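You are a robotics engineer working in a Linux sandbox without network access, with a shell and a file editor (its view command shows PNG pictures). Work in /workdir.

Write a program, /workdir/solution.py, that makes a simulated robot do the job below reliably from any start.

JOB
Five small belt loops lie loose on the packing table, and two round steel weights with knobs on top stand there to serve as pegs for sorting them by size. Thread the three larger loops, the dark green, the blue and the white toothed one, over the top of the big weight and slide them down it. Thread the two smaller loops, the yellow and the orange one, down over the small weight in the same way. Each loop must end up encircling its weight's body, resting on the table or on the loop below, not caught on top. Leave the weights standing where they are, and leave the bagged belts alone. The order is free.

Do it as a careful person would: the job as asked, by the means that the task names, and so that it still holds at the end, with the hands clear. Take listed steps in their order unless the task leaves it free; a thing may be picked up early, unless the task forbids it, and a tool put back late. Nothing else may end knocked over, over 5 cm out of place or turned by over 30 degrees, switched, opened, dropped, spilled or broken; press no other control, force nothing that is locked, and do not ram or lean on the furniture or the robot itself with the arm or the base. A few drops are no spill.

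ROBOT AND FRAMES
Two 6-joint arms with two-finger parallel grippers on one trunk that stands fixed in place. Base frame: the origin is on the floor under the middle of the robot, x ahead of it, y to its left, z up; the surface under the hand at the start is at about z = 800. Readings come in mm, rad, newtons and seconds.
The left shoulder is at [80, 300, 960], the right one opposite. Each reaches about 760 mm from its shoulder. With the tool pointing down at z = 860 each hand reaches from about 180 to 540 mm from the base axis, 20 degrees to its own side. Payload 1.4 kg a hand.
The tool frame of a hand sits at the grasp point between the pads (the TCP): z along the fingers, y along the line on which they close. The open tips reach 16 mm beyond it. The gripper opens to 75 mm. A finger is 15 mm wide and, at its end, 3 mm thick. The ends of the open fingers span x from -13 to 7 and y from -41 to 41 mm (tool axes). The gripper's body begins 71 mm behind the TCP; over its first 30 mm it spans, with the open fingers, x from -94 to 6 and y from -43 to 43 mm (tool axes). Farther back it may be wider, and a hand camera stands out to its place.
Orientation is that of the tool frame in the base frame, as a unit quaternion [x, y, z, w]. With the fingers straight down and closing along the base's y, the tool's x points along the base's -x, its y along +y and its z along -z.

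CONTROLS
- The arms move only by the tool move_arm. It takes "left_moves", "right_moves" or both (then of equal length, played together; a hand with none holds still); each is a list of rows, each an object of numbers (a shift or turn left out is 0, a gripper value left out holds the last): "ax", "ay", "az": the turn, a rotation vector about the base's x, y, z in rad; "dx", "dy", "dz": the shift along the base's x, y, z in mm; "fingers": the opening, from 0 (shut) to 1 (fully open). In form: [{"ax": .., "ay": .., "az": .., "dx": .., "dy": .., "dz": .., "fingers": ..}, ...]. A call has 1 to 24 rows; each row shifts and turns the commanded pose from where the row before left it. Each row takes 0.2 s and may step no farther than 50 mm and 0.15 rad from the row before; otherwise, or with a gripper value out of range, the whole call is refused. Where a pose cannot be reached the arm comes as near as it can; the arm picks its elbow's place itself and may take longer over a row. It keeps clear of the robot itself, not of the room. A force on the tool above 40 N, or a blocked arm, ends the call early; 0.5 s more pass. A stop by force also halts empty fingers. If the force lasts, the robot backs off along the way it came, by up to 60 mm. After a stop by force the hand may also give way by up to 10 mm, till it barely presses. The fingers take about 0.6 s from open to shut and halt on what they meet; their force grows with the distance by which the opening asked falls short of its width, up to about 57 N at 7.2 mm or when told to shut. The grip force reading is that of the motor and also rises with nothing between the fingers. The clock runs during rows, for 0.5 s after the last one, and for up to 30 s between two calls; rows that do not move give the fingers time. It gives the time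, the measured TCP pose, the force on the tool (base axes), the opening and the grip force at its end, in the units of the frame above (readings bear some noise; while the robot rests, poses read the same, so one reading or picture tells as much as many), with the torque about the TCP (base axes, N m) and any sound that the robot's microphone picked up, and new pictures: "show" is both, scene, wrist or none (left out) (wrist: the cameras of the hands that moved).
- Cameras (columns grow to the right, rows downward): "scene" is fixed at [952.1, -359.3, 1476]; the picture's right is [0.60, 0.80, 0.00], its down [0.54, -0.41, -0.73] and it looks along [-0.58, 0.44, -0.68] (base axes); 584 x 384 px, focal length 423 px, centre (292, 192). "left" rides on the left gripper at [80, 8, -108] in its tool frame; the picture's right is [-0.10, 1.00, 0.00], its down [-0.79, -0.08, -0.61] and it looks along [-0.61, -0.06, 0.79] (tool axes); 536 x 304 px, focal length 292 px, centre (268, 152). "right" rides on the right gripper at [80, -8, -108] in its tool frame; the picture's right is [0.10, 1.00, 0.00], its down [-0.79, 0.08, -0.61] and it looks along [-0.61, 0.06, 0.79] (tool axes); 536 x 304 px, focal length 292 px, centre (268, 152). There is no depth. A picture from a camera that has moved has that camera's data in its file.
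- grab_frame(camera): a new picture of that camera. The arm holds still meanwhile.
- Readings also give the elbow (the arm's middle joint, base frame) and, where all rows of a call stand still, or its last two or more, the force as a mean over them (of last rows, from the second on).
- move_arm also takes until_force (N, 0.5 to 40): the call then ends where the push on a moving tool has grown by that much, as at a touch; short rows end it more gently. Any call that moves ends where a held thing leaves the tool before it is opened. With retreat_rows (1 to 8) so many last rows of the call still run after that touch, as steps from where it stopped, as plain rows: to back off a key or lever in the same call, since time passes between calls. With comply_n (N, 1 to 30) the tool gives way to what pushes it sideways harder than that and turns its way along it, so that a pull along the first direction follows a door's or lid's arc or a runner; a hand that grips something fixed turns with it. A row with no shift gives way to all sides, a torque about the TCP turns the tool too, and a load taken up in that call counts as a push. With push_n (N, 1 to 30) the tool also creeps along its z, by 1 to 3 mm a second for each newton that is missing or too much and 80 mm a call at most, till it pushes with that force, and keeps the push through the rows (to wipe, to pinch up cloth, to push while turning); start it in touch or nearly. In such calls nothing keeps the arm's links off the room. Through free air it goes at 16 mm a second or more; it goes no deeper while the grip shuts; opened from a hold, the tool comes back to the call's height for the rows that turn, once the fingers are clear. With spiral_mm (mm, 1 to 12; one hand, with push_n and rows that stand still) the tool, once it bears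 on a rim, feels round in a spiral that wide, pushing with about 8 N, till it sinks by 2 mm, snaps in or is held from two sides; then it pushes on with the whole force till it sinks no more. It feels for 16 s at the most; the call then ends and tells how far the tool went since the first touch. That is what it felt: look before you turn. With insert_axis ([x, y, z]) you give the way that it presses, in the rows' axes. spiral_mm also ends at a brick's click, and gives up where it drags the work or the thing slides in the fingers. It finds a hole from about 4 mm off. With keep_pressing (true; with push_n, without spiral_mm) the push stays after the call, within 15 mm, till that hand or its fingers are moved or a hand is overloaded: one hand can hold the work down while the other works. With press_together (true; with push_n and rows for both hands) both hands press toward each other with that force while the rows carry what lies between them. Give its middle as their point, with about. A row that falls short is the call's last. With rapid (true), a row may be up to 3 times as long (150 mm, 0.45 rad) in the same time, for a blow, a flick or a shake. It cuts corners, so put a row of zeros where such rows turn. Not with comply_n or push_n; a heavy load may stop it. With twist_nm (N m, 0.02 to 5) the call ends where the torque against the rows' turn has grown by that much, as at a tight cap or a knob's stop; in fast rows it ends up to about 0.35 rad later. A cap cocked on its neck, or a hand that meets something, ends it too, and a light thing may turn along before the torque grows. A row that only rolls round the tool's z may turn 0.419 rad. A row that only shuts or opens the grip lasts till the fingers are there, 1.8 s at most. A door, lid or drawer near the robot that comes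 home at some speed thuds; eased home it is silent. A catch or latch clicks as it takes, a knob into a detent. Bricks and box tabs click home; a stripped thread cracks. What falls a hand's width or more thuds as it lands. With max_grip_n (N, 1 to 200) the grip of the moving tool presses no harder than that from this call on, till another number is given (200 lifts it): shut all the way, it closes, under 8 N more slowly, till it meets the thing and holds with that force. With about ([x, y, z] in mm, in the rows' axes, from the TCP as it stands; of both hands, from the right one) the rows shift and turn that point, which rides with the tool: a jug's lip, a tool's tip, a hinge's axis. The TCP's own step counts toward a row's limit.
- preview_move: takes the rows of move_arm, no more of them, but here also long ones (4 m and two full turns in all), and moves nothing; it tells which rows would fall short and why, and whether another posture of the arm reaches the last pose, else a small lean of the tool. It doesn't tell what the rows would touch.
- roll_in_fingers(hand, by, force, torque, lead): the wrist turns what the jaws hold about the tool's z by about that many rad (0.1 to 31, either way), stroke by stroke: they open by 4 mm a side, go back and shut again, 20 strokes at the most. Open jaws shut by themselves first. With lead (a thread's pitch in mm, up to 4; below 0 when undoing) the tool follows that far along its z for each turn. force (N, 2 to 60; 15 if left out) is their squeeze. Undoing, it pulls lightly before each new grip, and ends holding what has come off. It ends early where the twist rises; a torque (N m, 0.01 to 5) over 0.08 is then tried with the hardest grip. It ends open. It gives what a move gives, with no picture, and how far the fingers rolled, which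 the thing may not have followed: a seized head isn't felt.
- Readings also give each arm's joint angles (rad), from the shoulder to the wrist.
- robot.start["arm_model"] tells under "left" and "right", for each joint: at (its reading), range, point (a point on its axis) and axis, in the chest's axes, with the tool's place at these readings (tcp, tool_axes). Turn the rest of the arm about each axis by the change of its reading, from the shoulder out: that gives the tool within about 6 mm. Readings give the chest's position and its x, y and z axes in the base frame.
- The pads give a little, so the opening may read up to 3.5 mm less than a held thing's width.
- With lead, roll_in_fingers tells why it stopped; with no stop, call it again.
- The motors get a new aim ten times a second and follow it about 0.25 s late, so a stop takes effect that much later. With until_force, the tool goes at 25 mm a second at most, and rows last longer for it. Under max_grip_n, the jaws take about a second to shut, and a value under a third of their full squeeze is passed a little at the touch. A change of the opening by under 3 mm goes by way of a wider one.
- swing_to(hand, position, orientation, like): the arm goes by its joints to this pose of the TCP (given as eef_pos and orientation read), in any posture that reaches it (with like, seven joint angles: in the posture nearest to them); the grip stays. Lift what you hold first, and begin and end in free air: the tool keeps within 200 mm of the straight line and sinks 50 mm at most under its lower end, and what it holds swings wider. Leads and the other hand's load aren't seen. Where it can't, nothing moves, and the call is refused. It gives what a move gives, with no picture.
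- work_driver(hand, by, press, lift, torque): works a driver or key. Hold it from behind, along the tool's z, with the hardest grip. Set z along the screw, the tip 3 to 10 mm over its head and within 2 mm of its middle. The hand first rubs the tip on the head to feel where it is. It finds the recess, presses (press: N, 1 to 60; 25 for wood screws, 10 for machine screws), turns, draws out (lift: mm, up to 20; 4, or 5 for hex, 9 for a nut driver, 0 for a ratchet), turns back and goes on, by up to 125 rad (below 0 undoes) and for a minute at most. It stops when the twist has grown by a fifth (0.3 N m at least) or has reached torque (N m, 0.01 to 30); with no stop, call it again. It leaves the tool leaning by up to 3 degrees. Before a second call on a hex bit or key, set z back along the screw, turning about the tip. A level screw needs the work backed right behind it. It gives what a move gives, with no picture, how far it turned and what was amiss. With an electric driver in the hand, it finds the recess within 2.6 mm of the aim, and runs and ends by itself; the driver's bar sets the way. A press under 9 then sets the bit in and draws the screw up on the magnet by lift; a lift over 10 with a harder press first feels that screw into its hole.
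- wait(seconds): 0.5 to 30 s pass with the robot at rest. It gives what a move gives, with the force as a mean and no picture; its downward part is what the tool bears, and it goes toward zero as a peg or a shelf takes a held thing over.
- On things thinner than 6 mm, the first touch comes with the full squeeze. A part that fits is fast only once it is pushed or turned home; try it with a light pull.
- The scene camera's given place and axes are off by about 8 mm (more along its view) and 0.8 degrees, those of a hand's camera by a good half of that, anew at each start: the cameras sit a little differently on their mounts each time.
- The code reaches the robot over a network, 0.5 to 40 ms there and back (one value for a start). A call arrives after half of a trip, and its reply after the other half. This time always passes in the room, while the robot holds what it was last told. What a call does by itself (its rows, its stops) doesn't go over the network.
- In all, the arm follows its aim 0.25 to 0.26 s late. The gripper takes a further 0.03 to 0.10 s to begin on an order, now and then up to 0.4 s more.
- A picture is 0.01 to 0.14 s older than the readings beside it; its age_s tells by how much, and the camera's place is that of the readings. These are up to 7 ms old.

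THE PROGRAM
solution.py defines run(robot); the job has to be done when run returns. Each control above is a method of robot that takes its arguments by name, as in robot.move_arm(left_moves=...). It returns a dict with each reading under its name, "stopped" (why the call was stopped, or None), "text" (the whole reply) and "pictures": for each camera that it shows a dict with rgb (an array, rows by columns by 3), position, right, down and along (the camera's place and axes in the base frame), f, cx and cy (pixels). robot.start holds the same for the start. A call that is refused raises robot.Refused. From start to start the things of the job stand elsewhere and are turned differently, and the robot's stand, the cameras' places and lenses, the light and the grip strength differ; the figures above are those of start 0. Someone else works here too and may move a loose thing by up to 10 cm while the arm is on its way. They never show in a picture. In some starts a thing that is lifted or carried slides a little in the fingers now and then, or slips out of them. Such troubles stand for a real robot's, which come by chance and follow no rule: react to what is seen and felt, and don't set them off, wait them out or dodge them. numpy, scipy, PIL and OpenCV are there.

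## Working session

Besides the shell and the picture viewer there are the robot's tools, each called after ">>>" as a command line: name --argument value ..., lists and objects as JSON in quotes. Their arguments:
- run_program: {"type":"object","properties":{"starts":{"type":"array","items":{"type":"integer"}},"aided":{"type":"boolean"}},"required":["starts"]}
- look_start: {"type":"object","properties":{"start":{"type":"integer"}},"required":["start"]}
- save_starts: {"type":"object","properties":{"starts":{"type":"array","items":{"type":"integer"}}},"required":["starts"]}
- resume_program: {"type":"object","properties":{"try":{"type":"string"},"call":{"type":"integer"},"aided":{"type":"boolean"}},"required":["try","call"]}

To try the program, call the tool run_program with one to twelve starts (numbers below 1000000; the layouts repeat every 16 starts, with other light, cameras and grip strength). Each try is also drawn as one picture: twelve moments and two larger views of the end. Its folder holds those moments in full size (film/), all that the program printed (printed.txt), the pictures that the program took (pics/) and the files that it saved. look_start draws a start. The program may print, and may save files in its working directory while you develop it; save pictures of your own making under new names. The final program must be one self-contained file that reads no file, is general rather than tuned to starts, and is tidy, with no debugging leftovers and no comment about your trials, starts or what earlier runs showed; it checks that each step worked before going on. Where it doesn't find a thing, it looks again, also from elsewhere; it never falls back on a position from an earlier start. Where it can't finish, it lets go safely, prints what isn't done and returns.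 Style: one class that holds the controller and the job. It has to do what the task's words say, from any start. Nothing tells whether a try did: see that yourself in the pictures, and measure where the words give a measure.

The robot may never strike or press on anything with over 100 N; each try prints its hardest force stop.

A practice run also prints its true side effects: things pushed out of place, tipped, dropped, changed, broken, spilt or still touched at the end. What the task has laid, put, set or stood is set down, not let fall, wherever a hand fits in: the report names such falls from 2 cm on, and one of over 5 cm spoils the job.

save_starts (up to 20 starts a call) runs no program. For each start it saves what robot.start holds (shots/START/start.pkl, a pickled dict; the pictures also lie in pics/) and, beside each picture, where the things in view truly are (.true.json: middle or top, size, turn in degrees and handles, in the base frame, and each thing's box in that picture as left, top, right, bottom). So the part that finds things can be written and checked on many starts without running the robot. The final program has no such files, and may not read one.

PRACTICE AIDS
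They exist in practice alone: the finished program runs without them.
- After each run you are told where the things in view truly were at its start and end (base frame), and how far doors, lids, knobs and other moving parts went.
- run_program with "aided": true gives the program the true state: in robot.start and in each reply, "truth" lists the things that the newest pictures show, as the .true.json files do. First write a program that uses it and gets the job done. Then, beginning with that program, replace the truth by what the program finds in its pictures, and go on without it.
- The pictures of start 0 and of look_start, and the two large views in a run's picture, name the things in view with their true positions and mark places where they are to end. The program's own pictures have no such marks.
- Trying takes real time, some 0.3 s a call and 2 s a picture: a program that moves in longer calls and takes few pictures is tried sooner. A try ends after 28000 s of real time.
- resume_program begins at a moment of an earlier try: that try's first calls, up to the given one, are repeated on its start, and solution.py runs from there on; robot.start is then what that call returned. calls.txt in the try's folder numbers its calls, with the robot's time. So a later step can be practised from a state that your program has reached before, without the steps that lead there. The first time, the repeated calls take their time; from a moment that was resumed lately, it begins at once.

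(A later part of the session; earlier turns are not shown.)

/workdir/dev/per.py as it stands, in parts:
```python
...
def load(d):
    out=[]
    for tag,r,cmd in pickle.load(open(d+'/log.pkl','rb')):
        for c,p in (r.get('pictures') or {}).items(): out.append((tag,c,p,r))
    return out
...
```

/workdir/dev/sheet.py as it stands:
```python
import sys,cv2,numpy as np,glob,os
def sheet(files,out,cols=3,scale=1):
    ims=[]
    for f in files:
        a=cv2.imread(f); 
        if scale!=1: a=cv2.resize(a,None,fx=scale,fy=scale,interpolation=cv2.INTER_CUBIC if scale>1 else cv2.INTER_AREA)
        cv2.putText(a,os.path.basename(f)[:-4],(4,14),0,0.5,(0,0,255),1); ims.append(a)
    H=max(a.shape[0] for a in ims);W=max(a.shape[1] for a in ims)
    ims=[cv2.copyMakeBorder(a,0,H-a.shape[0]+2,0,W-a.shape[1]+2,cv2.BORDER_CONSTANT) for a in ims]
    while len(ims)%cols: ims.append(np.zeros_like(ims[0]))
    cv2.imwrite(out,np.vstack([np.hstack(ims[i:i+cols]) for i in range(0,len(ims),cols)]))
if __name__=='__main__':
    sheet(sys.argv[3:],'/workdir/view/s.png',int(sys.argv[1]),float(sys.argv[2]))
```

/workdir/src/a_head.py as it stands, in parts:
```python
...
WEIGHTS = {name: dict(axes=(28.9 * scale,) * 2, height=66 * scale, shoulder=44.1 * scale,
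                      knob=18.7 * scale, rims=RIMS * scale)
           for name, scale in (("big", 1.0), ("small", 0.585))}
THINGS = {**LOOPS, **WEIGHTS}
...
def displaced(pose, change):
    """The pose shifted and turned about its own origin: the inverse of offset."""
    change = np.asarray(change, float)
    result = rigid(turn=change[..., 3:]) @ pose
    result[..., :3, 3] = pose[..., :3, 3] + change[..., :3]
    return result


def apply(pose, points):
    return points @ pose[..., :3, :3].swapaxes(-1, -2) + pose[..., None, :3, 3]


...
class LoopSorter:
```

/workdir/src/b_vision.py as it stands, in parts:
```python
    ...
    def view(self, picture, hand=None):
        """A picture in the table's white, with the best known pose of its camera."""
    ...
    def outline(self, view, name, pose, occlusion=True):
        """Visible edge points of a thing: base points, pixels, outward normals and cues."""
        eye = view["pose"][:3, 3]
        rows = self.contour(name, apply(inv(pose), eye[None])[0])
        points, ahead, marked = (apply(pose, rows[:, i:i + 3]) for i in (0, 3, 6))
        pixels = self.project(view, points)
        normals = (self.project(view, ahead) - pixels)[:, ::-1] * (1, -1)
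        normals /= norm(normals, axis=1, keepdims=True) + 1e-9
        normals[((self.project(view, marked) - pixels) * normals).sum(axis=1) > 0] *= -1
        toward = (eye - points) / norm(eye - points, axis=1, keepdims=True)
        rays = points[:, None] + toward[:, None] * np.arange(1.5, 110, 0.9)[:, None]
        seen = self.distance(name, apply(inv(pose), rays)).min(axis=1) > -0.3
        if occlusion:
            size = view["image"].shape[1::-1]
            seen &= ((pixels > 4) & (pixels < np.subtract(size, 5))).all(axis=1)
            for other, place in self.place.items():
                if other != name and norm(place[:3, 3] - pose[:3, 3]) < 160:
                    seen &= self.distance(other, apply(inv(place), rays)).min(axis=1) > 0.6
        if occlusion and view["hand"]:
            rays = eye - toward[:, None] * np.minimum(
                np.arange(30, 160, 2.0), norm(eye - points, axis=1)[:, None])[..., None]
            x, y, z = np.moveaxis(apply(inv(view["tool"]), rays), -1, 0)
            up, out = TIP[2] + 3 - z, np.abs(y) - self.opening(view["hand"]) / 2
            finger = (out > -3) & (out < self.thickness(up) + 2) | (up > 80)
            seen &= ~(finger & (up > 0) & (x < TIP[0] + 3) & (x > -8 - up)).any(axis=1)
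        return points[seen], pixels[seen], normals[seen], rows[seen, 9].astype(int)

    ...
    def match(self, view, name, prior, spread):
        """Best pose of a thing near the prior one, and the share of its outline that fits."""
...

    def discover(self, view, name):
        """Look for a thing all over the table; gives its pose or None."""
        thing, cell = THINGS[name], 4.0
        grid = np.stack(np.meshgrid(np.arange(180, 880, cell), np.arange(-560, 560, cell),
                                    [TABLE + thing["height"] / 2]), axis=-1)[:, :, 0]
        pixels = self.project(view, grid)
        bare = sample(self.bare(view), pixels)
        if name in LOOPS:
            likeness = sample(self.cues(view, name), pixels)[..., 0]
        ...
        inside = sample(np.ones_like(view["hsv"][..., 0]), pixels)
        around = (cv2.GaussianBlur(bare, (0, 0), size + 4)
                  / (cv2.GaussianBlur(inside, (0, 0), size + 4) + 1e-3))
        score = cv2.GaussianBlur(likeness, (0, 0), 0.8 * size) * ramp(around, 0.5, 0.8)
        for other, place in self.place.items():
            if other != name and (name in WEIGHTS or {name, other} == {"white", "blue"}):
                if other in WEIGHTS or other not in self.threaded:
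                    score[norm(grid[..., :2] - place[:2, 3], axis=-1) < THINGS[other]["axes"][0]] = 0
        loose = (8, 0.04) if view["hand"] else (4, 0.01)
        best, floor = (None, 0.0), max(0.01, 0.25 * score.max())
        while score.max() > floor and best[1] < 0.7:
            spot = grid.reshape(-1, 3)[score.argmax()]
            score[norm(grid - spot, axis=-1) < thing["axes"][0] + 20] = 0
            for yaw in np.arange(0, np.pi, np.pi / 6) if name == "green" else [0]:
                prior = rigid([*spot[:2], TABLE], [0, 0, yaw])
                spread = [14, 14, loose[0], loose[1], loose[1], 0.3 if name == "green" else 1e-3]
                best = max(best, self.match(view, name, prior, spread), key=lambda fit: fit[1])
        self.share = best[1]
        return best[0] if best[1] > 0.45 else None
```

```bash
cd /workdir; cat > dev/ovl.py <<'E'
def overlay(S,view,poses,rgb,z=2):
    a=cv2.resize(rgb[...,::-1].copy(),None,fx=z,fy=z,interpolation=cv2.INTER_CUBIC)
    for k,p in poses.items():
        pts,px,n,c=S.outline(view,k,p)
        for q in px:
            q=(q+.5)*z-.5; cv2.circle(a,(int(round(q[0])),int(round(q[1]))),1 if z>2 else 0,(0,0,255),-1)
    return a
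E
cat > dev/t_one.py <<'E'
import sys,pickle
exec(open('src/a_head.py').read()+open('src/b_vision.py').read()+open('dev/ovl.py').read())
ims=[]
for d in sys.argv[1:]:
    pic=pickle.load(open(d+'/start.pkl','rb'))['pictures']['scene']
    S=LoopSorter.__new__(LoopSorter); S.place={}; S.threaded=[]; S.random=np.random.default_rng(0)
    v=S.view(pic)
    for k in THINGS:
        p=S.discover(v,k)
        if p is not None: S.place[k]=p
    ims.append(overlay(S,v,S.place,pic['rgb']))
cv2.imwrite('view/s.png',np.vstack(ims))
E
python3 dev/t_one.py shots/7 shots/11
```

```text
(no output)
```

View /workdir/view/s.png

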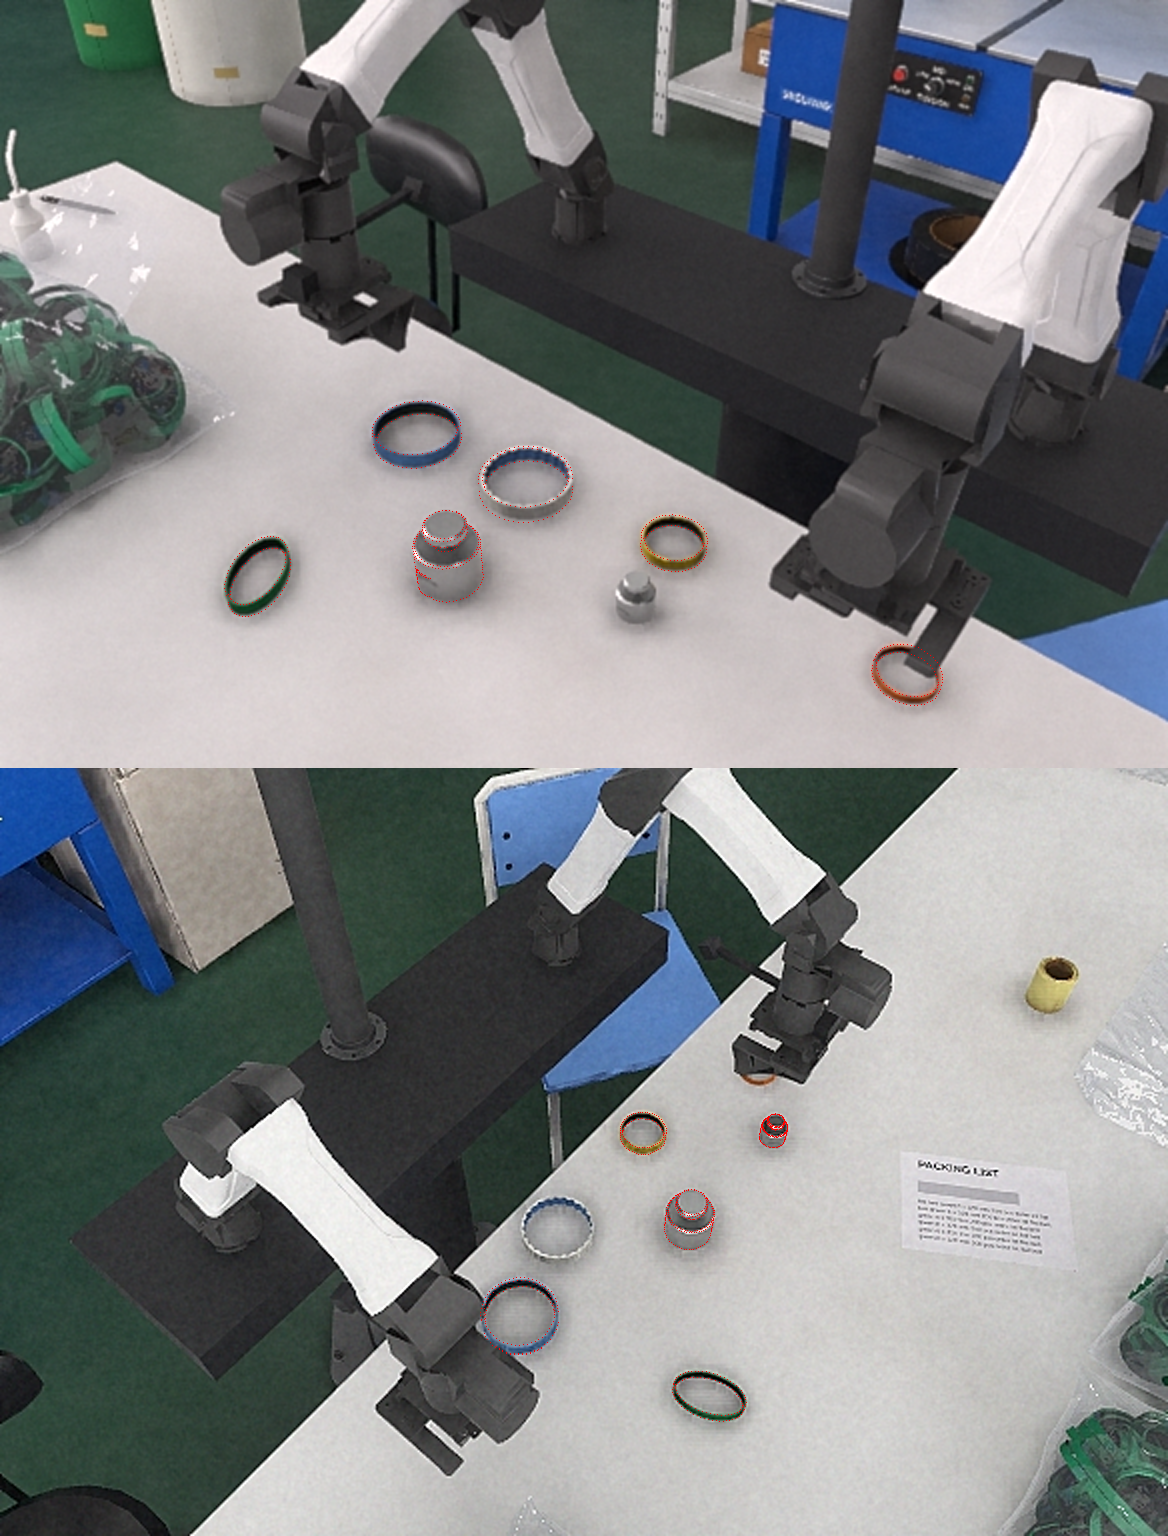

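```bash
cd /workdir; cat dev/cal1.py; cat dev/cal2.py; python3 -c "
import pickle
D=pickle.load(open('dev/cal2.pkl','rb'))
print(len(D))
for d in D[:60]: print(d['tag'],list(d['objs']),d['good'],d['op'])
"
```

```text
import sys; sys.path.insert(0,'dev')
from per import *
rng=np.random.default_rng(0)
def coarse(pic,C,tcp,objs,tool,op,x0,sig):
    x=x0.copy()
    maps={k:hue(pic,SH[k]['hue']) for k in objs if 'hue' in SH[k]}
    dark=np.clip((.4-pic['hsv'][...,2])/.15,0,1).astype(np.float32)
    cov=np.diag(sig**2)
    for it in range(24):
        if it%4==0:
            ps=f(x,C,tcp,objs); pts=[]; bl=max(1,6-it/3)
            for k in maps:
                o,i=walls(k,None)
                o=o[visible(pic,k,o,ps,tool,op)]; i=i[visible(pic,k,i,ps,tool,op)]
                B=lambda m:cv2.GaussianBlur(m,(0,0),bl)
                if k=='white': pts.append((ap(objs[k],i),B(maps[k])))
                else: pts+= [(ap(objs[k],o),B(maps[k])),(ap(objs[k],i),B(dark*(cv2.dilate(maps[k],np.ones((31,31)))>.5)))]
            pts=[p for p in pts if len(p[0])]
            if not pts: return x
        X=rng.multivariate_normal(x,cov,500)
        R=Rot.from_rotvec(X[:,3:]).as_matrix(); sc=-.25*(((X-x0)/sig)**2).sum(1)
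        for P,m in pts:
            Q=np.einsum('nij,pj->npi',R.transpose(0,2,1),P-tcp)-np.einsum('nji,nj->ni',R,X[:,:3])[:,None]+tcp
            sc+=sample(m,proj(pic,ap(inv(C),Q))).sum(1)
        E=X[np.argsort(-sc)[:50]]; cov=.4*cov+.6*((E-x).T@(E-x))/50; x=E.mean(0)
    return x
def f(x,C,tcp,objs):
    Ct=T(tcp+x[:3],x[3:6])@T(-tcp)@C
    return {k:inv(Ct)@M for k,M in objs.items()}
if __name__=='__main__':
  out=[]
  for d in sys.argv[1:]:
    known={}; prev={}
    for tag,c,pic,r in load(d):
        for t in r['truth']:
            if key(t): known[key(t)]=tpose(t)
        if c=='scene' or tag=='start' : continue
        prep(pic); C=campose(pic); tl=toolpose(r,c); tcp=tl[:3,3]; op=r[c+'_opening']; tool=inv(C)@tl
        objs={k:M for k,M in known.items() if np.linalg.norm(M[:3,3]-C[:3,3])<450}
        sig=np.array([8,8,8,.04,.04,.04])
        x=coarse(pic,C,tcp,objs,tool,op,prev.get(c,np.zeros(6)),sig*(.6 if c in prev else 1))
        x,M,o=refine(pic,lambda x:f(x,C,tcp,objs),x,sig,list(objs),(5,4,3,2,1.5),tool,op)
        good=np.concatenate([(np.abs(m['off'])<1)&(m['w']>.2) for m in M.values()])
        if good.mean()>.55 and len(M)>1: prev[c]=x
        print(d[-7:],c[0],len(out),x[:3].round(1),np.degrees(x[3:]).round(1),'%.2f'%good.mean(),len(good))
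        out.append(dict(d=d,c=c,pic={k:v for k,v in pic.items() if k not in('im','hsv')},C=C,tcp=tcp,tl=tl,op=op,tool=tool,objs=objs,x=x,good=good.mean(),q=r[c+'_joint angles'],tag=tag))
        cv2.imwrite('view/c%03d.png'%(len(out)-1),draw(pic,M))
  pickle.dump(out,open('dev/cal1.pkl','wb'))
import sys; sys.path.insert(0,'dev')
from per import *
from cal1 import f
D=pickle.load(open('dev/cal1.pkl','rb'))
for i,e in enumerate(D):
    pic=prep(clean(e['pic'])); sig=np.array([10,10,10,.05,.05,.05])
    F=lambda x:f(x,e['C'],e['tcp'],e['objs'])
    best=None
    for x0 in (e['x'],np.zeros(6)):
        x,M,o=refine(pic,F,x0,sig,list(e['objs']),(20,14,9,6,4,3,2,1.5),e['tool'],e['op'],mean=np.zeros(6))
        good=np.concatenate([(np.abs(m['off'])<1)&(m['w']>.2) for m in M.values()])
        if best is None or good.mean()>best[0]: best=(good.mean(),x,M)
    e['good'],e['x'],M=best; x=e['x']
    print(e['d'][-2:],e['c'][0],i,x[:3].round(1),np.degrees(x[3:]).round(1),'%.2f'%e['good'],end='   ' if i%2==0 else '\n')
    cv2.imwrite('view/c%03d.png'%i,draw(pic,M))
pickle.dump(D,open('dev/cal2.pkl','wb'))
84
90 mm timing belt ['yellow', 'small', 'white', 'big', 'blue', 'green'] 0.7987012987012987 0.0
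90 mm timing belt ['yellow', 'small', 'white', 'big', 'blue', 'green'] 0.7733333333333333 0.0
90 mm timing belt ['yellow', 'small', 'white', 'big', 'blue', 'green'] 0.851963746223565 30.0
check weight ['yellow', 'small', 'white', 'big', 'blue', 'green'] 0.7952522255192879 0.0
check weight ['yellow', 'small', 'orange', 'white', 'big', 'blue', 'green'] 0.7716763005780347 74.9
check weight ['yellow', 'small', 'white', 'big', 'blue', 'green'] 0.796812749003984 74.9
90 mm flat belt ['yellow', 'small', 'white', 'big', 'blue', 'green'] 0.8 74.9
90 mm flat belt ['yellow', 'white', 'big', 'blue', 'green'] 0.8362369337979094 74.9
90 mm flat belt ['yellow', 'small', 'white', 'big', 'blue', 'green'] 0.8436018957345972 0.0
green belt ['yellow', 'white', 'big', 'blue', 'green'] 0.989247311827957 30.0
green belt ['yellow', 'white', 'big', 'blue', 'green'] 0.9246575342465754 74.5
green belt ['yellow', 'white', 'big', 'blue', 'green'] 0.9668874172185431 74.5
60 mm flat belt ['yellow', 'small', 'orange', 'white', 'big', 'blue'] 0.7489539748953975 74.9
60 mm flat belt ['yellow', 'small', 'orange', 'white', 'big', 'blue'] 0.7664835164835165 0.0
60 mm flat belt ['yellow', 'small', 'orange', 'white', 'big', 'blue'] 0.7154471544715447 74.9
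check weight ['yellow', 'small', 'orange', 'white', 'big'] 0.7512437810945274 29.6
check weight ['yellow', 'small', 'orange', 'white', 'big'] 0.4463157894736842 29.6
check weight ['yellow', 'small', 'orange', 'white', 'big'] 0.4903047091412742 29.6
54 mm flat belt ['yellow', 'small', 'orange'] 0.7175572519083969 29.6
54 mm flat belt ['yellow', 'small', 'orange', 'white', 'big'] 0.3475409836065574 0.0
54 mm flat belt ['yellow', 'small', 'orange', 'white'] 0.85 74.9
90 mm timing belt ['yellow', 'small', 'white', 'big', 'blue', 'green'] 0.6858407079646017 74.9
90 mm timing belt ['yellow', 'white', 'big', 'blue', 'green'] 0.8205980066445183 30.0
90 mm timing belt ['yellow', 'small', 'white', 'big', 'blue', 'green'] 0.7978910369068541 74.9
check weight ['yellow', 'small', 'orange', 'white', 'big', 'blue', 'green'] 0.7874493927125507 0.0
check weight ['yellow', 'small', 'white', 'big', 'blue', 'green'] 0.5 0.0
check weight ['yellow', 'small', 'white', 'big', 'blue', 'green'] 0.4847942754919499 74.9
90 mm flat belt ['yellow', 'white', 'big', 'blue', 'green'] 0.8389830508474576 74.9
90 mm flat belt ['yellow', 'white', 'big', 'blue', 'green'] 0.916083916083916 30.4
90 mm flat belt ['yellow', 'white', 'big', 'blue', 'green'] 0.8530465949820788 30.4
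green belt ['yellow', 'white', 'big', 'blue', 'green'] 0.9444444444444444 74.5
green belt ['yellow', 'white', 'big', 'blue', 'green'] 0.9154411764705882 74.5
green belt ['yellow', 'white', 'big', 'blue', 'green'] 0.864406779661017 74.5
60 mm flat belt ['yellow', 'small', 'orange', 'white', 'big', 'blue'] 0.8196078431372549 30.0
60 mm flat belt ['yellow', 'small', 'orange', 'white', 'big', 'blue'] 0.7702020202020202 0.0
60 mm flat belt ['yellow', 'small', 'orange', 'white', 'big', 'blue'] 0.8333333333333334 0.0
check weight ['yellow', 'small', 'orange', 'white', 'big', 'blue'] 0.7752808988764045 74.9
check weight ['yellow', 'small', 'orange', 'white', 'big'] 0.5620689655172414 30.0
check weight ['yellow', 'small', 'orange', 'white', 'big'] 0.7202072538860104 74.9
54 mm flat belt ['yellow', 'small', 'orange', 'white', 'big'] 0.63125 0.0
54 mm flat belt ['yellow', 'small', 'orange', 'white', 'big'] 0.8242424242424242 30.0
54 mm flat belt ['yellow', 'small', 'orange', 'white', 'big', 'blue'] 0.7851239669421488 0.0
90 mm timing belt ['yellow', 'small', 'orange', 'white', 'big', 'blue', 'green'] 0.8164794007490637 30.4
90 mm timing belt ['yellow', 'small', 'white', 'big', 'blue', 'green'] 0.8797653958944281 74.8
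90 mm timing belt ['yellow', 'small', 'orange', 'white', 'big', 'blue', 'green'] 0.845213849287169 74.8
check weight ['yellow', 'small', 'orange', 'white', 'big', 'blue', 'green'] 0.8435374149659864 29.9
check weight ['yellow', 'small', 'orange', 'white', 'big', 'blue', 'green'] 0.7862903225806451 0.0
check weight ['yellow', 'small', 'orange', 'white', 'big', 'blue', 'green'] 0.7842465753424658 75.0
90 mm flat belt ['yellow', 'white', 'big', 'blue', 'green'] 0.9108910891089109 75.0
90 mm flat belt ['yellow', 'white', 'big', 'blue', 'green'] 0.9137055837563451 0.0
90 mm flat belt ['yellow', 'white', 'big', 'blue', 'green'] 0.863013698630137 0.0
green belt ['yellow', 'small', 'white', 'big', 'blue', 'green'] 0.9050279329608939 29.9
green belt ['yellow', 'small', 'orange', 'white', 'big', 'blue', 'green'] 1.0 29.9
green belt ['yellow', 'small', 'white', 'big', 'blue', 'green'] 0.871866295264624 0.0
60 mm flat belt ['yellow', 'small', 'orange', 'white', 'big', 'blue', 'green'] 0.7841726618705036 75.0
60 mm flat belt ['yellow', 'small', 'orange', 'white', 'big', 'blue', 'green'] 0.7336448598130841 75.0
60 mm flat belt ['yellow', 'small', 'orange', 'white', 'big', 'blue', 'green'] 0.782608695652174 0.0
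check weight ['yellow', 'small', 'orange', 'white', 'big', 'green'] 0.7399678972712681 74.6
check weight ['yellow', 'small', 'orange', 'white', 'big'] 0.7535070140280561 29.9
check weight ['yellow', 'small', 'orange', 'white', 'big', 'blue', 'green'] 0.7455268389662028 74.6
```

```bash
cd /workdir; python3 - <<'E'
s=open('src/b_vision.py').read()
old=s[s.index("        for other, place in self.place.items():\n            if other != name and (name in WEIGHTS"):s.index("        loose = (8")]
s=s.replace(old,"""        score[self.taken(name, grid)] = 0
""")
s=s.replace("""                best = max(best, self.match(view, name, prior, spread), key=lambda fit: fit[1])
""","""                fit = self.match(view, name, prior, spread)
                if fit[1] > best[1] and not self.taken(name, fit[0][:3, 3]):
                    best = fit
""")
s=s.replace("""    def discover(self""","""    def taken(self, name, spots):
        \"\"\"Whether another thing, which could pass for this one, is known to be at these spots.\"\"\"
        alike = [other for other in self.place if other != name and other not in self.threaded
                 and (name in WEIGHTS or {name, other} == {"white", "blue"})]
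        return sum(norm(spots[..., :2] - self.place[other][:2, 3], axis=-1)
                   < THINGS[other]["axes"][0] + 10 for other in alike) > np.zeros(spots.shape[:-1])

    def discover(self""")
s=s.replace("while score.max() > floor and best[1] < 0.7:","while score.max() > floor and best[1] < 0.6:")
open('src/b_vision.py','w').write(s)
E
cat > dev/t_hand.py <<'E'
import sys,pickle,time
exec(open('src/a_head.py').read()+open('src/b_vision.py').read()+open('dev/ovl.py').read())
np.set_printoptions(precision=1,suppress=True,linewidth=200)
D=pickle.load(open('dev/cal2.pkl','rb')); rng=np.random.default_rng(int(sys.argv[2])); sg=float(sys.argv[1])
res={k:[] for k in THINGS}; t0=time.time(); n=0
for i,e in enumerate(D):
    if e['good']<.7: continue
    S=LoopSorter.__new__(LoopSorter); S.threaded=[]; S.random=np.random.default_rng(0)
    true=displaced(e['tl'],e['x'])
    S.measured=lambda h:e['tl']; S.opening=lambda h:e['op']; S.place=dict(e['objs'])
    S.tool=lambda h:true
    v0=S.view(e['pic'],e['c'])
    for k,M in e['objs'].items():
        if len(S.outline(v0,k,M)[0])<.7*len(S.outline(v0,k,M,False)[0]) or norm(M[:3,3]-true[:3,3])>170: continue
        err=rng.standard_normal(6)*np.r_[sg,sg,sg*.5,[sg/400]*3]
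        wrong=displaced(true,err); S.tool=lambda h:wrong
        v=S.view(e['pic'],e['c'])
        sp=[sg*1.2,sg*1.2,sg*.7,sg/250,sg/250,.1 if k=='green' else 1e-3]
        p,sh=S.match(v,k,M,sp); n+=1
        back=true@inv(wrong)@p; mid=np.array([[0,0,THINGS[k]['height']/2]])
        d=(apply(back,mid)-apply(M,mid))[0]; tilt=np.degrees(np.arccos(min(1,back[2,2])))
        res[k].append((*d,tilt,sh))
        if norm(d)>5 or sh<.5: print(i,k,d,'%.1f %.2f'%(tilt,sh),'err',err[:3]); cv2.imwrite('view/h%d%s.png'%(i,k),overlay(S,v,{k:p},e['pic']['rgb']))
for k,r in res.items():
    r=np.array(r); print(k,len(r),'med abs',np.median(np.abs(r[:,:4]),0),'90%',np.percentile(np.abs(r[:,:4]),90,0),'share %.2f %.2f'%(np.median(r[:,4]),r[:,4].min()))
print((time.time()-t0)/n)
E
(python3 dev/t_scene.py shots/{7..11} shots/15 > /tmp/o1 &) ; python3 dev/t_hand.py 12 0; cat /tmp/o1
```

```text
59 small [-8.4  2.9  3.6] 3.7 0.57 err [20.3  7.5 -9.2]
82 yellow [ 8.7 -5.4 -6.2] 2.0 0.61 err [-12.6  13.8   6.4]
blue 13 med abs [0.1 0.1 0.4 0.2] 90% [0.5 0.2 0.6 0.3] share 0.78 0.75
white 12 med abs [0.1 0.3 0.3 0.5] 90% [0.3 0.7 0.5 0.6] share 0.70 0.63
green 12 med abs [0.3 0.1 0.4 0.3] 90% [0.8 0.3 0.5 0.5] share 0.86 0.82
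orange 6 med abs [0.4 0.  0.4 0.5] 90% [0.6 0.2 0.8 0.9] share 0.77 0.73
yellow 16 med abs [0.4 0.7 0.7 0.6] 90% [2.4 2.8 1.8 0.8] share 0.72 0.61
big 11 med abs [0.2 0.1 0.2 0.2] 90% [1.2 0.4 0.7 0.5] share 0.77 0.70
small 11 med abs [1.3 0.8 1.5 0.8] 90% [4.  1.9 2.8 3.7] share 0.68 0.57
0.2665373690334367
shots/7 [11.8 -1.8] blu 0.63 4|whi 0.61 2|gre 0.74 6|ora 0.56 6|yel 0.57 2|big 0.66 3|sma 0.66 3 yaw 3 3s
shots/8 [ 5.  26.3] blu 0.74 2|whi 0.62 2|gre 0.57 2|ora 0.56 3|yel 0.77 1|big 0.68 4|sma 0.77 4 yaw 0 10s
shots/9 [-13.3   5.1] blu 0.78 3|whi 0.67 1|gre 0.86 2|ora 0.85 5|yel 0.75 1|big 0.73 3|sma 0.77 4 yaw 1 2s
hots/10 [-18.1  25.7] blu 0.79 2|whi 0.63 0|gre 0.85 2|ora 0.86 7|yel 0.76 1|big 0.74 2|sma 0.83 6 yaw -1 2s
hots/11 [ 17.  -10.6] blu 0.70 0|whi 0.63 0|gre 0.85 2|ora 0.27 MISS|yel 0.76 2|big 0.75 0|sma 0.76 1 yaw 1 2s
hots/15 [-12.6   1.2] blu 0.82 6|whi 0.67 0|gre 0.84 10|ora 0.83 4|yel 0.82 1|big 0.73 6|sma 0.81 5 yaw 0 2s
```

```bash
cd /workdir; python3 dev/sheet.py 1 1 view/h59small.png view/h82yellow.png
```

```text
(no output)
```

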